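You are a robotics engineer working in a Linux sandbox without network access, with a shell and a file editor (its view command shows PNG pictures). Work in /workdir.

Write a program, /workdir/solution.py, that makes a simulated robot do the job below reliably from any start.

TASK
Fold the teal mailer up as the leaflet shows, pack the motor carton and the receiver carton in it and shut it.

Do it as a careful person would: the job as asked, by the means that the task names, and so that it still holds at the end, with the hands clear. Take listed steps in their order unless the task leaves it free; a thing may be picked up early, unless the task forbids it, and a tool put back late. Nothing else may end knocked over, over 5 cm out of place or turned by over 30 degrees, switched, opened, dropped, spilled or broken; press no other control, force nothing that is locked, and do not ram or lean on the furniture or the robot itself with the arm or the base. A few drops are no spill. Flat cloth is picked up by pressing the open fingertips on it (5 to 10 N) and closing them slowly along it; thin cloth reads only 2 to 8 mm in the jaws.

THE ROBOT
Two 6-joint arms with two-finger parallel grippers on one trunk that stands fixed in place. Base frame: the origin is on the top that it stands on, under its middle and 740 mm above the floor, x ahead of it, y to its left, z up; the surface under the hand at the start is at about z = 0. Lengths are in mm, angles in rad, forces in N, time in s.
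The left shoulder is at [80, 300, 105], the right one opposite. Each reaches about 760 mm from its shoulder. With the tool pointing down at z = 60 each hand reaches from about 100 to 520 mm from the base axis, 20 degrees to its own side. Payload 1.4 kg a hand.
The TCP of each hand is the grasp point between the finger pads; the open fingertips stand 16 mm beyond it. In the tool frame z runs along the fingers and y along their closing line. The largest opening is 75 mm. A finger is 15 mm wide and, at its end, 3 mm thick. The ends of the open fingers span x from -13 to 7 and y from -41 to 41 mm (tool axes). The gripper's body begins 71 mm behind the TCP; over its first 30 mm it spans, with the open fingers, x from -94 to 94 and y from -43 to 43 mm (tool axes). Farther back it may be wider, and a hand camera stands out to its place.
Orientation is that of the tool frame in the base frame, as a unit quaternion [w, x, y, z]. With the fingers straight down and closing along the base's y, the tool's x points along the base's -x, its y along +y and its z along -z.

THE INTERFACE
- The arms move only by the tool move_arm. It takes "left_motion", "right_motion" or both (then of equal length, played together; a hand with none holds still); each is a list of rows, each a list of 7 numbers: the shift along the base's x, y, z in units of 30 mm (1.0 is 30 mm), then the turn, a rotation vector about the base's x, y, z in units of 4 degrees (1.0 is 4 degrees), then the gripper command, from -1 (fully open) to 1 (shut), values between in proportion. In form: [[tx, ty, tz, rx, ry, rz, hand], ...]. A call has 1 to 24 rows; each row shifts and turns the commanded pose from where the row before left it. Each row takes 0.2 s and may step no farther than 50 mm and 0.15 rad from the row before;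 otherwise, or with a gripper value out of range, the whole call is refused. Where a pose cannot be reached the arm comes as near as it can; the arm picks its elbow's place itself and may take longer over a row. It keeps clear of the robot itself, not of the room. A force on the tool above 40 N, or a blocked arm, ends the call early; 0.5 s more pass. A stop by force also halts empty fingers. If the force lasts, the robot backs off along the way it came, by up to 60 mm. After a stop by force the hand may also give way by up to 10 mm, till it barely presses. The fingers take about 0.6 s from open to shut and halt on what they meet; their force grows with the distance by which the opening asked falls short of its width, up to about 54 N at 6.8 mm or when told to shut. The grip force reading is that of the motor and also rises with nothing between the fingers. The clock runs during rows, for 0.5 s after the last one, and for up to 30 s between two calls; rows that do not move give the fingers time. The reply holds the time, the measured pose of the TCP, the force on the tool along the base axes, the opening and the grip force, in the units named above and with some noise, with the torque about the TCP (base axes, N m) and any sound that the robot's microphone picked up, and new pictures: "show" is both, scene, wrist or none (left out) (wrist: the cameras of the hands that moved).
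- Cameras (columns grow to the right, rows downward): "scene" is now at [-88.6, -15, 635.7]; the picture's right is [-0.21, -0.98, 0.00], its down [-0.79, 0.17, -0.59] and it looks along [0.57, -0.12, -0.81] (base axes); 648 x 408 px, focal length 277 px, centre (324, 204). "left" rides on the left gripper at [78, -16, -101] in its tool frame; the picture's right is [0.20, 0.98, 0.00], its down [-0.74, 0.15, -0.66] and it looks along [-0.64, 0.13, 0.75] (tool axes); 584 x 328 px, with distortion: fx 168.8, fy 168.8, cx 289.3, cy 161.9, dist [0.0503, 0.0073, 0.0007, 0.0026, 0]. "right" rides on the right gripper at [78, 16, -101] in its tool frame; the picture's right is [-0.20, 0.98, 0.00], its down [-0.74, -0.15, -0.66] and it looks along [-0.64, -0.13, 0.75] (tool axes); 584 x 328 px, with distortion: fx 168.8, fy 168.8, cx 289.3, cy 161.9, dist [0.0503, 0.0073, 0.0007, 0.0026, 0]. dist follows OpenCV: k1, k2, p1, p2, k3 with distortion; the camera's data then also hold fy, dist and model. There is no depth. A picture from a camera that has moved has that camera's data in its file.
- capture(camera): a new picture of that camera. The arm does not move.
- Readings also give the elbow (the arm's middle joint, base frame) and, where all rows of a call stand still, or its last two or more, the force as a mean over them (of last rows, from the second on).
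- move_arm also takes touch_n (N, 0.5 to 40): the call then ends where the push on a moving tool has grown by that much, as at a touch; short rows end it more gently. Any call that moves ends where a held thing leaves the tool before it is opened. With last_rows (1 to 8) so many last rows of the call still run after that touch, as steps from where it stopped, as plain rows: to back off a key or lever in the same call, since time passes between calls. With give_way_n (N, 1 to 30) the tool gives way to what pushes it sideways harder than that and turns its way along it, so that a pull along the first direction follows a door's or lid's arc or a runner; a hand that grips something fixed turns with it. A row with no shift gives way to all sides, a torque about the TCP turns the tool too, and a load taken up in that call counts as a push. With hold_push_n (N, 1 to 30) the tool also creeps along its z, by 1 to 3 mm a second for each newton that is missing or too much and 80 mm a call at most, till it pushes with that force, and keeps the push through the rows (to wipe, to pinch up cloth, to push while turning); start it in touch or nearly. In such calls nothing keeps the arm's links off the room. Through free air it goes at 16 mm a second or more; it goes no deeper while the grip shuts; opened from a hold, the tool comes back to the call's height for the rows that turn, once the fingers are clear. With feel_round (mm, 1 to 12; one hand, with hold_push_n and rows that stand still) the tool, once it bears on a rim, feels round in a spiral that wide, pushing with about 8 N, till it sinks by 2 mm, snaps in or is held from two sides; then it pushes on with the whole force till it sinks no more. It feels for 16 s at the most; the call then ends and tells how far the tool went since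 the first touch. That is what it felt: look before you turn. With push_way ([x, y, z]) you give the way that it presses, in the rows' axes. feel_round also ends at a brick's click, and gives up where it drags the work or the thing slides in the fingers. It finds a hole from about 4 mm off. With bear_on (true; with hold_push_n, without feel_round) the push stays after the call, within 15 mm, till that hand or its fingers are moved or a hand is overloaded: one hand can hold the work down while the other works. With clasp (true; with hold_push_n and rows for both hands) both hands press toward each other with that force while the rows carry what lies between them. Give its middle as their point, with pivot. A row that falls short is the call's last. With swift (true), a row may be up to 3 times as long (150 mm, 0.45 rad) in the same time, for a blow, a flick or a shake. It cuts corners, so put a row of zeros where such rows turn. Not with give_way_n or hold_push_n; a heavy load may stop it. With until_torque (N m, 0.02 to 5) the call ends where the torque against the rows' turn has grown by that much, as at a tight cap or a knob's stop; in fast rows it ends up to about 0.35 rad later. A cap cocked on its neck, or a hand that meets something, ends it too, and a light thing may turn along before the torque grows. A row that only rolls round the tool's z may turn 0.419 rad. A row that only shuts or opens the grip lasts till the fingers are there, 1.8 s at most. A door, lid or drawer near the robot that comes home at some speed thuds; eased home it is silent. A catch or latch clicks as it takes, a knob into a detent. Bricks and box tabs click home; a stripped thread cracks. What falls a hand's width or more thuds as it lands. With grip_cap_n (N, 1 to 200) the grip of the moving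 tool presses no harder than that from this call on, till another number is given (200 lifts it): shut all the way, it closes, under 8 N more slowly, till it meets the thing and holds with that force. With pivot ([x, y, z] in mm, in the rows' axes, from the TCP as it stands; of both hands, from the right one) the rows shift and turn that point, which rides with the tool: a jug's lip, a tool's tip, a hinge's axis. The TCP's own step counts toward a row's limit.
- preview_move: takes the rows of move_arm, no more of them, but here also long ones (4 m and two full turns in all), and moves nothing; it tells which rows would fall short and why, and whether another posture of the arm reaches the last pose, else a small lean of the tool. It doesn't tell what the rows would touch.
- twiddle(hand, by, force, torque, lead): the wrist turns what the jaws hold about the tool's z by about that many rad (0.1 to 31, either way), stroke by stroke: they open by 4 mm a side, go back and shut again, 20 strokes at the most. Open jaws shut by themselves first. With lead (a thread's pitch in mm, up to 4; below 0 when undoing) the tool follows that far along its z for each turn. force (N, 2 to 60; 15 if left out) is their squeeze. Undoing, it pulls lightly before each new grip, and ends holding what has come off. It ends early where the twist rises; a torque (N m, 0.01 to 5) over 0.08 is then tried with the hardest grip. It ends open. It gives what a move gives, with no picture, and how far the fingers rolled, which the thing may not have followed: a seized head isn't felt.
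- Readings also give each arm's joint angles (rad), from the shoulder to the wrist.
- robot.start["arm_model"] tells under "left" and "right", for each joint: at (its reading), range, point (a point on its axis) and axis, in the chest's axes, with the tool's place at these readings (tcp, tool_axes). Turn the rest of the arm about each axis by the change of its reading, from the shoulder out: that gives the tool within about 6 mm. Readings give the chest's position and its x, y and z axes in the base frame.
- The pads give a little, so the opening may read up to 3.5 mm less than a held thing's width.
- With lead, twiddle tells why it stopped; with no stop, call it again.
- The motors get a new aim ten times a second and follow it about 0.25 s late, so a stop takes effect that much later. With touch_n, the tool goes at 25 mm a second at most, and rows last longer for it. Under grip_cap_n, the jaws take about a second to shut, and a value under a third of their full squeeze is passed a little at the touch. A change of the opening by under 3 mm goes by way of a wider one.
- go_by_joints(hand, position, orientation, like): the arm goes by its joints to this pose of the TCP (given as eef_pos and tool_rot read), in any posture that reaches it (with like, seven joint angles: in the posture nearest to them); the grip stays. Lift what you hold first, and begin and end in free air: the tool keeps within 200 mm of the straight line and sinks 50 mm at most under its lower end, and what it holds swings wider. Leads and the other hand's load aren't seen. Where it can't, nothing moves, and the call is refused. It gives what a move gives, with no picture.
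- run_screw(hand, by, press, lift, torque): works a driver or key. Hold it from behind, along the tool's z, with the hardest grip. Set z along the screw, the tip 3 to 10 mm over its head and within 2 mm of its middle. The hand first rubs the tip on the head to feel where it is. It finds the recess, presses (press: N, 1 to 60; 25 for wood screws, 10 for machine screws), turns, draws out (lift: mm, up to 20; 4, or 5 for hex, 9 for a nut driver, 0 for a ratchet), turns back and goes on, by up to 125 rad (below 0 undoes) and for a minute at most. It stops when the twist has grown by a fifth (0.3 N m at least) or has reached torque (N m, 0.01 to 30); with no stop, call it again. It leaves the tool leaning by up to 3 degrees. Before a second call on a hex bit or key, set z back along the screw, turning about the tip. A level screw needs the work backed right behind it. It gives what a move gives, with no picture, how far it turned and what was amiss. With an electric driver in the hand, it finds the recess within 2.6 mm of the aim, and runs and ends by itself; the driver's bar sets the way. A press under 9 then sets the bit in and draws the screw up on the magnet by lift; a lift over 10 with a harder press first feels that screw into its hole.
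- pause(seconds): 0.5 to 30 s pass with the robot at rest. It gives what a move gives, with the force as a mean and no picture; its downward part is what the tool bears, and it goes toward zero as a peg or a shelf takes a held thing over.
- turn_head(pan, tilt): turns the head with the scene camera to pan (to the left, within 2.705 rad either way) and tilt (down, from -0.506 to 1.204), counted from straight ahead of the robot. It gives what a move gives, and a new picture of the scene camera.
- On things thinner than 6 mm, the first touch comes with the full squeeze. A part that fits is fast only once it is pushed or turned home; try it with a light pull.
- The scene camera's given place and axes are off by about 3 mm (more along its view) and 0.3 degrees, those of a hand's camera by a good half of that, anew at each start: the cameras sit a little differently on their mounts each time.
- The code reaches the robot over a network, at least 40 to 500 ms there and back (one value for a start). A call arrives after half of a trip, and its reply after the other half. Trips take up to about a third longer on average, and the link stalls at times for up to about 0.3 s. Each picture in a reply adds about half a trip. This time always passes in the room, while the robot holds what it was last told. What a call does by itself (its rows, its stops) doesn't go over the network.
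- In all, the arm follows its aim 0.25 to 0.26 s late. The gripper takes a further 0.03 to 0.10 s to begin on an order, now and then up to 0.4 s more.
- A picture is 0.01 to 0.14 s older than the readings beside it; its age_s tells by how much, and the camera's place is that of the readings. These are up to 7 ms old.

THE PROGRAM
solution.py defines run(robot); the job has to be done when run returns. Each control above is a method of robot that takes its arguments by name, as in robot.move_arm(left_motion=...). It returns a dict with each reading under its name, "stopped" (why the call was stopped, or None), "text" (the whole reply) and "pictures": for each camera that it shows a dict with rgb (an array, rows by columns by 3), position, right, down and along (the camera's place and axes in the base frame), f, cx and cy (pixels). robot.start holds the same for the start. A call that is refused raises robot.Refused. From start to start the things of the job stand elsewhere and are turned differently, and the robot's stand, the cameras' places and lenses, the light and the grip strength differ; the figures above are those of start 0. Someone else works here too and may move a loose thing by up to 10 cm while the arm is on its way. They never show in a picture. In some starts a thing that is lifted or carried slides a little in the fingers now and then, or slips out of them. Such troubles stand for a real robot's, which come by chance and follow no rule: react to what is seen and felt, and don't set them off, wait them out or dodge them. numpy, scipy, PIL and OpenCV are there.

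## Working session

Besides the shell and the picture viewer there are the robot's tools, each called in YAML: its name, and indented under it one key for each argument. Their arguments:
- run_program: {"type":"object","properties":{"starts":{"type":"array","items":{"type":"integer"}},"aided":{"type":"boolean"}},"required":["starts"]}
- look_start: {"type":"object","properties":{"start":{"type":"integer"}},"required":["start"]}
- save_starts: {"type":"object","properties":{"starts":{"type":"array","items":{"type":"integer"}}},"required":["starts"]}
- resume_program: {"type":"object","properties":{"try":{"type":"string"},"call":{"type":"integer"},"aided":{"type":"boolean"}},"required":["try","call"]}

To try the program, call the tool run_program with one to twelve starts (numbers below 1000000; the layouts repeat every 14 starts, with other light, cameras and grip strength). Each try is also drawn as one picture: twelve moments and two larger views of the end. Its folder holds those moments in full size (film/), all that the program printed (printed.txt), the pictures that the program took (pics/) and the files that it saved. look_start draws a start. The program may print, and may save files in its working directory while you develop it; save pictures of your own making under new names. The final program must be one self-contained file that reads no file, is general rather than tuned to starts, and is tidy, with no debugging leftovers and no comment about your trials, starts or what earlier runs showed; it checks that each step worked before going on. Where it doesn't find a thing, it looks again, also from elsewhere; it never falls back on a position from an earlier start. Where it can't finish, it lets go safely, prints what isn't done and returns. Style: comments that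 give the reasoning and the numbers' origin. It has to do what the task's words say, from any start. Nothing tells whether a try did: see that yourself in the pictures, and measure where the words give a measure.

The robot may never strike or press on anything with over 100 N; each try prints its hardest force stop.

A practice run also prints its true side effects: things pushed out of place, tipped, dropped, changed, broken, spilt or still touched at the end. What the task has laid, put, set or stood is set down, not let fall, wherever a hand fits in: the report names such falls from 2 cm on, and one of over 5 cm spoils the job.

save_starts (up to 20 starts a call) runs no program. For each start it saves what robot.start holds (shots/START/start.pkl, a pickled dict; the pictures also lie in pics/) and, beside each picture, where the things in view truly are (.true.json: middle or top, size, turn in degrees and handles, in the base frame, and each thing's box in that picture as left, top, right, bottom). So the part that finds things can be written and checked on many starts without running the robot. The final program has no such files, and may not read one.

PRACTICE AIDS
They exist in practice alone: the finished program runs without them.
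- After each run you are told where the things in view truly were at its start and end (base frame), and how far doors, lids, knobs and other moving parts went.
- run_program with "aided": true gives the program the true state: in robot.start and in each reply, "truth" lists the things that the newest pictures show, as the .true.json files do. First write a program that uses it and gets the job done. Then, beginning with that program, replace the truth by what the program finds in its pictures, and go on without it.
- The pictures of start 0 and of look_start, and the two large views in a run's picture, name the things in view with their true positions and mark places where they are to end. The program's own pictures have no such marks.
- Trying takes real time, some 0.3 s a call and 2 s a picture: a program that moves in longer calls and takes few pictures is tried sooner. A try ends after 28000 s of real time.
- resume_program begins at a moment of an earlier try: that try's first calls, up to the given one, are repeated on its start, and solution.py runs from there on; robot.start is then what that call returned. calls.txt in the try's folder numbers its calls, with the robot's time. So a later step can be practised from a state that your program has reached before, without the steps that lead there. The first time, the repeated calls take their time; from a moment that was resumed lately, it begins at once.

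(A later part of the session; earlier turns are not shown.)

```bash
cd /workdir; ls; ls dev; cat src/a_core.py
```

```text
__pycache__
dev
pics
runs
shots
solution.py
src
start0
tmp
base.py
c1.py
c2.py
c3.py
devkit.py
e1.py
e2.py
e3.py
e4.py
flat.py
j1.py
kin.py
l.sh
m1.py
mk.sh
mont.py
ops.py
rect.py
rs.py
sim.py
t.py
t1.py
x1.py
import re

import cv2
import numpy as np
from scipy.ndimage import map_coordinates
from scipy.optimize import least_squares
from scipy.spatial.transform import Rotation

HANDS = ("left", "right")
OTHER = {"left": "right", "right": "left"}
SIGN = {"left": 1, "right": -1}
UP = np.array([0.0, 0.0, 1.0])


class GiveUp(Exception):
    """A step could not be completed."""


class Setback(GiveUp):
    """One attempt at a step went wrong."""


# --------------------------------------------------------------------------- geometry

def unit(v):
    v = np.asarray(v, float)
    return v / np.linalg.norm(v)


def turn(v):
    """Rotation matrix of a rotation vector (rad)."""
    x, y, z = v
    a = np.sqrt(x * x + y * y + z * z)
    K = np.array([[0, -z, y], [z, 0, -x], [-y, x, 0]], float)
    if a < 1e-9:
        return np.eye(3) + K
    return np.eye(3) + np.sin(a) / a * K + (1 - np.cos(a)) / a ** 2 * K @ K


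def turn_deg(axis, angle):
    return turn(np.asarray(axis, float) * np.radians(angle))


def turn_between(A, B):
    """Rotation vector that takes the axes A to the axes B."""
    return Rotation.from_matrix(B @ A.T).as_rotvec()


def shift_between(a, b):
    """Shift and turn from one pose (place, axes) to another."""
    return np.r_[b[0] - a[0], turn_between(a[1], b[1])]


def orthonormal(M):
    U, _, V = np.linalg.svd(M)
    return U @ V


def sind(a):
    return np.sin(np.radians(a))


def cosd(a):
    return np.cos(np.radians(a))


def wrap(a):
    return (a + 180) % 360 - 180


def attitude(cam, roll=0, pitch=0):
    """Tool axes for a hand that points down.

    cam is the bearing of the hand's camera side (the tool's x, the straight side of the fingers).
    pitch leans the hand's top toward that side; roll then leans it toward the bearing cam - 90.
    The closing line stays in the upright plane square to cam.
    """
    down = np.diag([1.0, -1.0, -1.0])
    return turn_deg(UP, cam) @ turn_deg([1, 0, 0], roll) @ turn_deg([0, 1, 0], pitch) @ down


class Way:
    """A way point: the place midway between the fingertips, the tool's axes, the opening, and the
    force that the tips are to press with. What is None stays as it was."""

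    def __init__(self, tip=None, R=None, width=None, force=None):
        self.tip = None if tip is None else np.asarray(tip, float)
        self.R = R
        self.width = width
        self.force = None if force is None else np.asarray(force, float)

    def after(self, last):
        pick = lambda a, b: b if a is None else a
        return Way(pick(self.tip, last.tip), pick(self.R, last.R),
                   pick(self.width, last.width), pick(self.force, last.force))


# --------------------------------------------------------------------------- arms

TIP = 16.0                      # fingertips beyond the TCP
OPEN = 75.0
JOINTS = [0, 1, 3, 4, 5, 6]     # the third of the seven readings is a dummy
# Joint stiffness (N m/rad) and the lag that friction causes (rad), both from the difference
# between commanded and measured joint angles under known loads and in free motion.
STIFFNESS = np.array([80.0, 80.0, 80.0, 10.0, 10.0, 10.0])
FRICTION_LAG = np.radians([0.25, 0.6, 0.65, 0.65, 0.5, 0.3])


class Arm:
    """One arm's kinematics. The true joint angles are the readings plus `offset`."""

    def __init__(self, model, chest):
        self.at = np.array(model["at"])[JOINTS]
        self.limits = np.array(model["range"])[JOINTS]
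        self.points = np.array(model["point"])[JOINTS] + chest
        self.axes = np.array([unit(a) for a in np.array(model["axis"])[JOINTS]])
        self.tcp = np.array(model["tcp"]) + chest
        self.R = orthonormal(np.array(model["tool_axes"]).T)
        self.offset = np.zeros(6)

    def chain(self, q):
        """TCP, tool axes, and each joint's point and axis at the joint angles q."""
        R, t = np.eye(3), np.zeros(3)
        points, axes = np.empty((6, 3)), np.empty((6, 3))
        for i in range(6):
            points[i], axes[i] = R @ self.points[i] + t, R @ self.axes[i]
            R = R @ turn(self.axes[i] * (q[i] - self.at[i]))
            t = points[i] - R @ self.points[i]
        return R @ self.tcp + t, R @ self.R, points, axes

    def pose(self, q):
        return self.chain(q)[:2]

    def solve(self, p, R, q, margin=None):
        """Joint angles for a TCP pose, starting from q, and the error left (mm; 150 mm a rad).
        With a margin the readings stay that far within their limits."""
        q = np.array(q, float)
        for _ in range(50):
            now, R_now, points, axes = self.chain(q)
            error = np.r_[p - now, 150 * turn_between(R_now, R)]
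            if np.abs(error).max() < 0.02:
                break
            J = np.vstack([np.cross(axes, now - points).T, 150 * axes.T])
            step = np.linalg.solve(J.T @ J + 25 * np.eye(6), J.T @ error)
            q = q + step * min(1, 0.4 / np.abs(step).max())
            if margin is not None:
                q = np.clip(q, self.limits[:, 0] + self.offset + margin, self.limits[:, 1] + self.offset - margin)
        return q, np.linalg.norm(error)

    def levers(self, q):
        """Joint torque (N m) for each newton at the fingertips: 6 x 3."""
        p, R, points, axes = self.chain(q)
        return np.cross(axes, p + TIP * R[:, 2] - points) / 1000


class Hands:
    """Moves the fingertips along way points in true coordinates.

    The joints are soft, so each row's command is the wanted posture plus what friction and the
    wanted contact force will take away from it.
    """

    def __init__(self, robot):
        self.robot = robot
        self.reading = dict(robot.start)
        chest = np.array(self.reading["chest position"])
        self.arm = {h: Arm(robot.start["arm_model"][h], chest) for h in HANDS}
        self.command = {h: self.read_pose(h) for h in HANDS}
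        self.heading = {h: np.zeros(6) for h in HANDS}      # each joint's last direction, -1 to 1
        self.goal = {h: Way(self.tip(h), self.pose(h)[1], OPEN, np.zeros(3)) for h in HANDS}

    def joints(self, h):
        return np.array(self.reading[h + "_joint angles"])[JOINTS]

    def read_pose(self, h):
        w, x, y, z = self.reading[h + "_tool_rot"]
        return np.array(self.reading[h + "_eef_pos"]), Rotation.from_quat([x, y, z, w]).as_matrix()

    def fine_joints(self, h):
        """The pose reading has more digits than the joint readings."""
        return self.arm[h].solve(*self.read_pose(h), self.joints(h))[0]

    def pose(self, h):
        return self.arm[h].pose(self.fine_joints(h) + self.arm[h].offset)

    def tip(self, h):
        p, R = self.pose(h)
        return p + TIP * R[:, 2]

    def width(self, h):
        return self.reading[h + "_width"]

    def force(self, h):
        """The force that the fingertips exert, from how far the joints lag behind their command."""
        arm, q = self.arm[h], self.fine_joints(h)
        lag = arm.solve(*self.command[h], q)[0] - q - self.heading[h] * FRICTION_LAG
        doubt = STIFFNESS * FRICTION_LAG
        return np.linalg.lstsq(arm.levers(q) / doubt[:, None], STIFFNESS * lag / doubt, rcond=None)[0]

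    def take(self, reply):
        self.reading.update(reply)
        return reply

    def plan(self, h, ways, step):
        """Cuts the way into rows. Each is (commanded pose, goal, joint headings)."""
        arm, last, heading = self.arm[h], self.goal[h], self.heading[h]
        q = arm.solve(last.tip - TIP * last.R[:, 2], last.R, self.joints(h) + arm.offset, 0.02)[0]
        rows = []
        for way in ways:
            way = way.after(last)
            spin = turn_between(last.R, way.R)
            count = int(np.ceil(max(1e-6, np.linalg.norm(way.tip - last.tip) / step,
                                    np.linalg.norm(spin) / min(0.115, 0.012 * step),
                                    np.linalg.norm(way.force - last.force) / 4)))
            for k in np.arange(1, count + 1) / count:
                goal = Way(last.tip + k * (way.tip - last.tip), turn(k * spin) @ last.R, way.width,
                           last.force + k * (way.force - last.force))
                before = q
                q, miss = arm.solve(goal.tip - TIP * goal.R[:, 2], goal.R, q, 0.02)
                if miss > 1:
                    self.out_of_reach(h, goal, miss, q)
                heading = np.clip(heading + (q - before) / np.radians(0.05), -1, 1)
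                aim = q - arm.offset + heading * FRICTION_LAG + arm.levers(q) @ goal.force / STIFFNESS
                aim = np.clip(aim, arm.limits[:, 0] + 0.003, arm.limits[:, 1] - 0.003)
                rows.append((arm.pose(aim), goal, heading))
            last = way
        return rows

    def out_of_reach(self, h, goal, miss, q):
        pass

    def go(self, moves, step=35, rest=0, **options):
        """moves maps each hand to a way point or a list of them; step is mm a row (0.2 s)."""
        plans = {h: self.plan(h, w if isinstance(w, list) else [w], step) for h, w in moves.items()}
        rows = [{h: plan[min(i, len(plan) - 1)] for h, plan in plans.items()}
                for i in range(max(map(len, plans.values())) + rest)]
        while rows:
            rows = self.split(rows)
            rows = rows[self.send(rows[:24], options):]

    def split(self, rows):
        """The interface allows 50 mm and 0.15 rad a row; longer ones are cut up."""
        short, last = [], dict(self.command)
        for row in rows:
            steps = {h: shift_between(last[h], row[h][0]) for h in row}
            parts = int(np.ceil(max(max(np.linalg.norm(s[:3]) / 49, np.linalg.norm(s[3:]) / 0.147, 1e-6)
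                                    for s in steps.values())))
            for k in np.arange(1, parts + 1) / parts:
                short.append({h: ((last[h][0] + k * s[:3], turn(k * s[3:]) @ last[h][1]), *row[h][1:])
                              for h, s in steps.items()})
            last.update({h: row[h][0] for h in row})
        return short

    def send(self, rows, options):
        """Plays the rows in one call and tells how many of them ran."""
        motion = {}
        for h in rows[0]:
            poses = [self.command[h]] + [row[h][0] for row in rows]
            steps = [shift_between(a, b) for a, b in zip(poses, poses[1:])]
            motion[h + "_motion"] = [[*map(float, s[:3] / 30), *map(float, np.degrees(s[3:]) / 4),
                                      float(1 - 2 * row[h][1].width / OPEN)] for s, row in zip(steps, rows)]
        reply = self.take(self.robot.move_arm(**motion, **options))
        stopped = re.search(r"stopped in row (\d+)", reply["text"])
        done = int(stopped.group(1)) if stopped else len(rows)
        for h in rows[0]:
            self.command[h], self.goal[h], self.heading[h] = rows[done - 1][h]
        if stopped or any("out of reach" in key for key in reply):
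            # A stop sets the commanded poses of both hands to the measured ones.
            self.command = {h: self.read_pose(h) for h in HANDS}
            # Card between open fingers counts as held, and losing touch with it as a slip.
            if "left the tool" in reply["text"]:
                return done - 1
            for h in HANDS:
                self.heading[h] = np.zeros(6)
                self.goal[h] = Way(self.tip(h), self.pose(h)[1], self.goal[h].width, np.zeros(3))
            raise Setback(reply["stopped"] or "a pose was out of reach")
        return done


class Frame:
    """The mailer's frame as one hand sees it: origin under the middle of the base, u toward the
    lid, v toward that hand's own side, z up. Both hands can so share one description of a move."""

    def __init__(self, place, hand):
        self.origin = np.array([place[0], place[1], 0.0])
        self.yaw, self.sign = place[2], SIGN[hand]
        self.axes = turn_deg(UP, self.yaw) @ np.diag([1.0, self.sign, 1.0])

    def point(self, p):
        return self.origin + self.axes @ np.asarray(p, float)

    def local(self, p):
        return self.axes.T @ (p - self.origin)

    def way(self, p, pose, width, force=(0, 0, 0), finger=None):
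        """pose is (cam, roll, pitch) or the tool's axes. With finger, p is the tip of the finger
        that lies toward that direction."""
        R = attitude(*pose) if len(np.shape(pose)) == 1 else pose
        R = self.axes @ R @ np.diag([1.0, self.sign, 1.0])
        tip = self.point(p)
        if finger is not None:
            tip = tip - np.sign(R[:, 1] @ self.axes @ finger) * width / 2 * R[:, 1]
        return Way(tip, R, width, self.axes @ np.asarray(force, float))
```

```bash
cd /workdir/dev; cat ops.py; cat m1.py; cat devkit.py; cat mk.sh; cat l.sh
```

```text
def arc(hinge,r,a,off=0):
    """point at distance r along a panel that has turned by a from the direction +1, off toward its outside"""
    return np.array([hinge+r*cosd(a)+off*sind(a),1.5+r*sind(a)-off*cosd(a)])
def ramp(a,xs,ys): return np.array([np.interp(a,xs,y) for y in np.array(ys,float).T]) if np.ndim(ys)>1 else np.interp(a,xs,ys)
HOME=(235,-20,0); QUARTER=(245,-40,90)
STATION=dict(left=(250,-70,-14),right=(252,-5,8))
class Job:
    def __init__(s,H): s.H=H; s.held=False
    def f(s,h,spin=0): return Frame(s.H.place+[0,0,spin],h)
    def park(s,hands=HANDS,width=0):
        s.H.go({h:Frame(HOME,h).way((-20,235,110),(150,20,10),width) for h in hands})
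    def press(s,f,h,p,pose,N,high=70):
        H=s.H
        H.go({h:[f.way((p[0],p[1],high),pose,0),f.way((p[0],p[1],14),pose,0)]},step=25)
        H.go({h:[f.way((p[0],p[1],4),pose,0),f.way((p[0],p[1],4),pose,0,(0,0,-N))]},step=6,rest=1)
    def release(s,h,high=70):
        g=s.H.goal[h]; s.H.go({h:[Way(force=(0,0,0)),Way(g.tip*[1,1,0]+[0,0,high])]},step=20)
    def stroke(s,spin,shift,r=92,u=10,N=7,step=6,mu=0.5):
        H=s.H; c0=s.f('left').point([u,0,0])
        def pos(h,k):
            a=90*SIGN[h]+spin*(k-.5); return c0+k*np.r_[shift,0]+r*np.array([cosd(a),sind(a),0])
        def at(h,k,z,F=0,drag=0):
            p=pos(h,k); w=Frame((p[0],p[1],0),h).way((0,0,z),(180,16,0),0,(0,0,-F))
            w.force=w.force+drag*F*unit(pos(h,k+.01)-p); return w
        H.go({h:at(h,0,30) for h in HANDS})
        H.go({h:[at(h,0,8),at(h,0,4,N)] for h in HANDS},step=12,rest=1)
        H.go({h:[at(h,k,4,N,mu) for k in np.linspace(0,1,7)[1:]] for h in HANDS},step=step,rest=1)
        H.go({h:[at(h,1,4),at(h,1,30)] for h in HANDS},step=15)
    def drag(s,goal):
        H=s.H
        for _ in range(8):
            left=wrap(goal[2]-H.place[2]); d=np.array(goal[:2])-H.place[:2]; H.report()
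            if abs(left)<8 and np.linalg.norm(d)<15: return
            n=max(1,abs(left)/45)
            s.stroke(np.clip(left/0.8,-70,70),d/n)
    def flick(s,h,f,hinge,length,u,top,crease=0.19,push=14):
        """f: a frame whose +v points from the hinge to the free edge"""
        H=s.H; edge=hinge+length; lift=crease/length*1000
        W=lambda v,z,F=(0,0,0):f.way((u,v+1,z),(180,0,0),0,F)
        H.go({h:[W(edge+14,60),W(edge+12,8)]},step=25)
        H.go({h:[W(edge+10,0,(0,0,-4)),W(edge,0,(0,-2,-4)),W(edge,0,(0,-push,-4))]},step=4,rest=1)
        def A(a): T=lift*min(1,a/18); return W(*arc(hinge,length,a,1.5),(0,-push*cosd(a)-T*sind(a),-push*sind(a)+T*cosd(a)))
        H.go({h:[A(a) for a in np.linspace(0,top,7)]},step=3)
        H.go({h:[A(top*.6),W(*arc(hinge,length,top*.5,1.5),(0,-3,0)),W(edge+15,25)]},step=10)
    def front_wall(s,h='right',peak=160):
        H=s.H; o=OTHER[h]; f=s.f(h,-90); g=s.f(o,-90)
        if not s.held: s.press(g,o,(0,20),(180,25,0),14)
        H.go({o:Way(force=(0,0,-27))}); s.flick(h,f,49,60.5,-20,34)
        f=s.f(h,-90); a0=H.angles()['front']
        if a0<6: raise GiveUp('flick')
        R=lambda a:(180,ramp(a,[30,100,160],[55,45,25]),0)
        def W(a,off=3,F=0):
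            v,z=arc(49,48,a,off)
            return f.way((-22,v,max(z,3.5)),R(a),0,np.array([0,-sind(a),cosd(a)])*F)
        H.go({h:[f.way((-22,125,25),R(0),0),f.way((-22,120,3.5),R(0),0,(0,0,-1))]},step=12,rest=1)
        H.go({h:f.way((-22,97,3.5),R(0),0,(0,-3,-1))},step=5,rest=1)
        for b0,b1 in ((10,60),(60,90),(90,120),(120,135),(135,150),(150,165)):
            H.go({h:[W(a,F=3) for a in np.linspace(b0,b1,int((b1-b0)/7)+1)]},step=12,rest=1)
        H.look()
        H.go({h:[W(a) for a in np.linspace(165,60,8)]+[Way(W(60,20).tip+[0,0,50])]},step=20)
        s.release(o); s.park(); H.report()
    def swing(s,h,goal):
        H=s.H; a=H.angles()['front']; f=s.f(h); p0=H.place.copy()
        u,z=arc(49,35,a); R=attitude(90 if h=='left' else 90)
        W=lambda f,dz,w:f.way((-u if w else -49,25,z+dz),attitude(90,0,10),w)
        H.go({h:[W(f,60,40),W(f,0,40)]},step=20)
        H.go({h:W(f,0,0)},step=3,rest=3)
        d=np.array(goal)-p0; d[2]=wrap(d[2])
        H.go({h:[W(Frame(p0+k*d,h),0,0) for k in np.linspace(0,1,8)]},step=15,rest=1)
        H.go({h:Way(width=40)},rest=3); H.go({h:W(Frame(goal,h),60,40)}); H.report()
    def back_wall(s,h,peak=140):
        H=s.H; f=s.f(h); o=OTHER[h]; g=s.f(o)
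        s.press(g,o,(-8,55),(90,0,33),18,90)
        H.go({h:[f.way((222,130,60),(180,64,5),0),f.way((222,105,-25),(180,64,0),0),f.way((222,35,-38),(180,64,0),0)]},step=25)
        def W(a):
            u,z=arc(49,173,a,ramp(a,[0,60,90,130],[30,20,8,3]))
            return f.way((u,ramp(a,[60,90],[35,42]),z),(180,ramp(a,[0,20,90,150],[64,68,55,30]),ramp(a,[80,120],[0,-10])),0)
        H.go({h:[W(a) for a in np.linspace(0,76,10)]},step=25,rest=1); H.look()
        H.go({h:[W(a) for a in np.linspace(76,32,6)]},step=25)
        s.release(o,40); H.go({o:g.way((0,137,50),(180,28,0),0)}); s.press(g,o,(0,137),(180,28,0),20,40)
        H.go({h:[W(a) for a in np.linspace(32,peak,14)]},step=25,rest=1); H.look()
        H.go({h:[W(a) for a in np.linspace(peak,65,9)]+[Way(W(65).tip+f.axes@[0,130,0])]},step=25)
        s.release(o); s.park()
    def grip_way(s,f,a,w,dz=0,N=0):
        return f.way(fold((-84,48,1.5),front=a)+[0,0,dz],(90,a-90,22),w,(0,0,-N))
    def hold_front(s,h,N=10):
        H=s.H; f=s.f(h); a=s.angle('front'); goal=STATION[OTHER[h]]
        H.go({h:[s.grip_way(f,a,36,60),s.grip_way(f,a,36)]},step=25)
        H.go({h:s.grip_way(f,a,0)},rest=2); f=Frame(goal,h); s.grip=(f,a)
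        H.go({h:[s.grip_way(f,a,0),s.grip_way(f,a,0,0,N)]},step=15,rest=1); H.look()
    def let_go(s,h):
        H=s.H; H.go({h:[Way(force=(0,0,0)),Way(width=36),Way(width=36),Way(H.goal[h].tip+[0,0,60])]},step=25)
    def angle(s,n):
        return s.H.angles()[n] if s.H.sim else {short(k):t['now'] for k,t in s.H.truth.items() if 'now' in t and k.startswith('teal')}[n]
    def back_ear(s,h,peak=156):
        H=s.H; f=s.f(h); a=s.angle('back')
        def W(e,r=35):
            return f.way(fold((49+ramp(e,[-20,20,90,150],[16,12,10,14]),79.7+r,-4),ear=e,back=a),(180,ramp(e,[60,150],[48,40]),ramp(e,[0,70],[12,34])),0)
        H.go({h:[Way(W(-35).tip+f.axes@[0,50,40],W(-35).R,0),W(-35)]},step=25)
        H.go({h:[W(e) for e in np.linspace(-20,peak,15)]},step=12,rest=1); H.look()
        H.go({h:[W(e) for e in np.linspace(peak,70,6)]+[f.way((15,135,55),(180,35,15),0)]},step=20)
    def front_ear(s,h,peak=156):
        H=s.H; f=s.f(h); a=s.angle('front')
        def W(e,r=33):
            return f.way(fold((-83,79.7+r,-4),ear=e,front=a),(180,ramp(e,[0,90],[15,22]),ramp(e,[60,140],[8,0])),0)
        H.go({h:[Way(W(0).tip+f.axes@[20,25,40],W(0).R,0),Way(W(-50).tip+f.axes@[0,10,40]),W(-50)]},step=25)
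        H.go({h:[W(e) for e in np.linspace(-35,peak,15)]},step=12,rest=1); H.look()
        H.go({h:[W(e) for e in np.linspace(peak,70,6)]+[Way(W(70).tip+f.axes@[0,40,40])]},step=20)
    def side(s,h,u=-15):
        H=s.H; o=OTHER[h]; f=s.f(h); g,a=s.grip
        H.go({o:s.grip_way(g,a,0,28),h:f.way((u,240,30),(180,55,0),0)},step=25)
        H.go({h:[f.way((u,228,4),(180,55,0),0),f.way((u,190,4),(180,55,0),0)]},step=12,rest=1); H.look()
        def A(b): return f.way(fold((u,190,-3),outer=b),(180,ramp(b,[30,90],[55,60]),ramp(b,[10,60],[0,15])),0)
        H.go({o:[s.grip_way(g,a,0),s.grip_way(g,a,0,0,12)],h:A(8)},step=12,rest=1)
        H.go({h:[A(b) for b in np.linspace(8,90,9)]},step=18,rest=1); H.look()
        def N(t,w=None):
            p=fold((u,193,-.5),inner=max(t-90,min(t/2,7)),top=t-max(t-90,min(t/2,7)),outer=90)
            roll=ramp(t,[45,70,90,120,150,170],[60,47,35,20,6,0])
            if w is None: w=min(OPEN,(85.5-p[1])/cosd(roll)) if t>45 else OPEN
            return f.way(p,(180,roll,15),w,finger=(0,-1,1))
        H.go({h:[N(5,w) for w in np.linspace(0,75,11)]},step=12)
        H.go({h:[N(t) for t in (15,30,45,60,72)]},step=10,rest=1); H.look()
        H.go({h:[N(t) for t in (84,96,108,120)]},step=6,rest=1); H.look()
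        s.let_go(o); s.park([o])
        s.squeeze(h,f,N,u)
    def squeeze(s,h,f,N,u):
        H=s.H
        if N: H.go({h:[N(t) for t in (130,140,150,160,170)]},step=5,rest=1); H.look()
        H.go({h:f.way((u,80,20),(180,0,15),0,(0,0,-3))},step=5,rest=3); H.look()
        H.go({h:[Way(width=30,force=(0,0,0)),Way(width=30),f.way((u-15,80,90),(180,0,15),30)]},step=20); s.park([h]); H.look()
CREASE=dict(front=((-49,0),(0,1,0)),back=((49,0),(0,-1,0)),lid=((110,0),(0,-1,0)),tuck=((203.5,0),(0,-1,0)),ear=((0,79.7),(1,0,0)),outer=((0,83.3),(1,0,0)),top=((0,144.3),(1,0,0)),inner=((0,151),(1,0,0)),wing=((0,71.4),(1,0,0)))
def fold(p,**angles):
    for n,a in angles.items():
        c=np.array([*CREASE[n][0],1.5]); p=c+turn_deg(CREASE[n][1],a)@(p-c)
    return p
def leaning(cam,toward,angle): return turn_deg([-sind(toward),cosd(toward),0],angle)@attitude(cam)
def run(robot):
    H=DevHands(robot,DQ6,('036_start6',102)); J=Job(H); h='right'; f=J.f(h); u=-15
    def say(t): log(t,[J.angle(n) for n in('Rout','Rtop','Rin','back','front')],H.width(h))
    try:
        H.go({h:f.way((u,80,20),(180,0,15),0,(0,0,-3))},step=5,rest=3); say('sq')
        H.go({h:[Way(width=30,force=(0,0,0)),Way(width=30),f.way((u-15,80,90),(180,0,15),30)]},step=20); say('up')
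        if J.angle('Rtop')+J.angle('Rin')<172: return
        f=J.f(h); H.go({h:f.way((0,77,80),(180,0,15),0)},rest=3); H.go({h:f.way((0,77,66),(180,0,15),0)},step=5,rest=1)
        for N in(3,6,10,15,20,26):
            H.go({h:f.way((0,77,65),(180,0,15),0,(0,0,-N))},rest=2); say(f'press{N}')
        J.release(h,90); say('released'); H.take(robot.pause(seconds=5)); say('later')
    except GiveUp as e: log('GIVEUP',e)
import pickle, time, os
np.set_printoptions(precision=1,suppress=True,linewidth=200)
DQ6={'left':[0.9,-0.3,0.6,-1.9,1.2,4.2],'right':[0.1,-0.1,0.1,0,0.1,-0.55]}
LOG=[None]; VERB=[2]
def log(*a):
    if LOG[0] is None: LOG[0]=open('log.txt','w')
    print(*a,file=LOG[0],flush=True)
def short(n):
    n=n[12:]
    for a,b in(('left ','L'),('right ','R'),('inner wall','in'),('outer wall','out'),('wall top','top'),('front ear','fe'),('back ear','be'),('lid wing','wing'),('tuck flap','tuck'),(' wall',''),(' ','')): n=n.replace(a,b)
    return n
class DevHands(Hands):
    def __init__(s,robot,dq=None,resume=None):
        s.sim=type(robot).__name__=='Sim'; s.n=0; s.truth={}; s.hist=[]; s.place=np.zeros(3); s.extra={}
        if resume:
            am,hist=pickle.load(open(f'/workdir/runs/{resume[0]}/hist.pkl','rb')); robot.start['arm_model']=am
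            s.hist=[e for e in hist if e['n']<=resume[1]]; e=s.hist[-1]
            for k,v in e['r'].items(): robot.start.setdefault(k,v)
        Hands.__init__(s,robot); s.am=robot.start['arm_model']
        if dq:
            for h in HANDS: s.arm[h].offset=np.radians(dq[h]); s.goal[h]=Way(s.tip(h),s.pose(h)[1],OPEN,np.zeros(3))
        if resume:
            s.n=e['n']; s.command=dict(e['command']); s.heading=dict(e['heading']); s.goal={h:Way(*g) for h,g in e['goal'].items()}; s.truth=dict(e['truth']); s.extra=e.get('extra',{})
            for h in HANDS: s.arm[h].offset=e['offset'][h]
        s.note(robot.start)
    def note(s,r):
        for t in r.get('truth',[]): s.truth[t['name']]=dict(t,n=s.n)
        if s.sim: s.place=s.robot.place()[0]
        elif 'teal mailer' in s.truth: m=s.truth['teal mailer']; s.place=np.array([*m['centre'][:2],wrap(m['yaw']+90)])
    def take(s,r):
        s.n+=1; s.note(r); Hands.take(s,r); s.last=r
        if r.get('pictures'): pickle.dump(dict(r=r,truth=s.truth,n=s.n),open(f'look{s.n:03d}.pkl','wb'))
        if not s.sim:
            ex=[l for l in r['text'].split('\n') if l and not any(k in l.split(':')[0] for k in('left_','right_','chest','head pan','allow a turn','pictures','taken','truth','so far')) and not l.startswith('t:')]
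            if ex: log('  TEXT',ex)
        return r
    def keep(s):
        if s.sim: return
        if s.hist and s.hist[-1]['n']==s.n: s.hist.pop()
        s.hist.append(dict(n=s.n,command=dict(s.command),heading=dict(s.heading),goal={h:(g.tip,g.R,g.width,g.force) for h,g in s.goal.items()},truth=dict(s.truth),offset={h:s.arm[h].offset.copy() for h in HANDS},extra=pickle.loads(pickle.dumps(s.extra)),r={k:v for k,v in s.reading.items() if k not in('pictures','arm_model')}))
        pickle.dump((s.am,s.hist),open('hist.pkl','wb'))
    def out_of_reach(s,h,goal,miss,q):
        if getattr(s,'un',None)!=(s.n,h): log('  UNREACH',h,goal.tip,round(miss,1),np.round(q,2).tolist())
        s.un=(s.n,h)
        if miss>12: raise GiveUp('unreachable')
    def send(s,rows,options):
        for h in rows[0]:
            a=s.arm[h]; q=s.joints(h); ey=0; j3=0
            for r in rows:
                g=r[h][1]; q=a.solve(g.tip-TIP*g.R[:,2],g.R,q)[0]; ey=max(ey,a.chain(q)[2][2][1]); j3=max(j3,q[2])
            if ey>345 or j3>2.88: log('  ELBOW',h,round(ey),round(j3,2))
            if ey>358 and not s.sim: raise GiveUp('elbow')
        try: return Hands.send(s,rows,options)
        finally: s.keep()
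    def go(s,moves,step=35,rest=0,**o):
        ok=Hands.go(s,moves,step,rest,**o)
        if VERB[0]>1:
          for h in moves:
            f=Frame(s.place,h); t=s.tip(h)
            log(f"#{s.n} t{s.reading['t']:.1f}",h[0],f.local(t),'err',f.axes.T@(t-s.goal[h].tip),'F',f.axes.T@s.force(h),'w',s.width(h))
        if VERB[0]>1: s.report()
        return ok
    def angles(s):
        if s.sim: return s.robot.angles()
        return {short(n):t['now'] for n,t in sorted(s.truth.items()) if 'now' in t and n.startswith('teal') and t['n']==s.n}
    def report(s):
        tilt=s.robot.place()[1] if s.sim else s.truth['teal mailer']['tilt']
        x=''
        if s.sim: x='| '+' '.join(f'{k}:{v:.0f}' for k,v in s.robot.touch.items()); s.robot.touch={}
        A=s.angles(); old=s.__dict__.setdefault('old',{}); A={n:a for n,a in A.items() if abs(a-old.get(n,0))>1.5}; old.update(A); t=f"{s.place} tilt {tilt:.0f} "+' '.join(f'{n}={a:.0f}' for n,a in A.items())
        if t!=getattr(s,'said',0) or len(x)>2: log('    ',t,x)
        s.said=t
    def look(s,c='scene'):
        if not s.sim: s.take(s.robot.capture(camera=c)); s.keep(); s.report()
    def head(s,pan,tilt): s.take(s.robot.turn_head(pan=pan,tilt=tilt)); s.keep()
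#!/bin/bash
cd /workdir/dev; cat "$@" > /workdir/solution.py; python3 -m py_compile /workdir/solution.py
#!/bin/bash
# latest run: log and montage.  l.sh [pattern] [cols] [scale] [tail]
R=$(ls -d /workdir/runs/* | tail -1); echo $R; cat $R/log.txt
if [ -n "$1" ]; then python3 /workdir/dev/mont.py /workdir/tmp/m.png ${2:-3} ${3:-0.8} $(ls $R/pics/*.png | grep -E "$1" | tail -${4:-9}); fi
```

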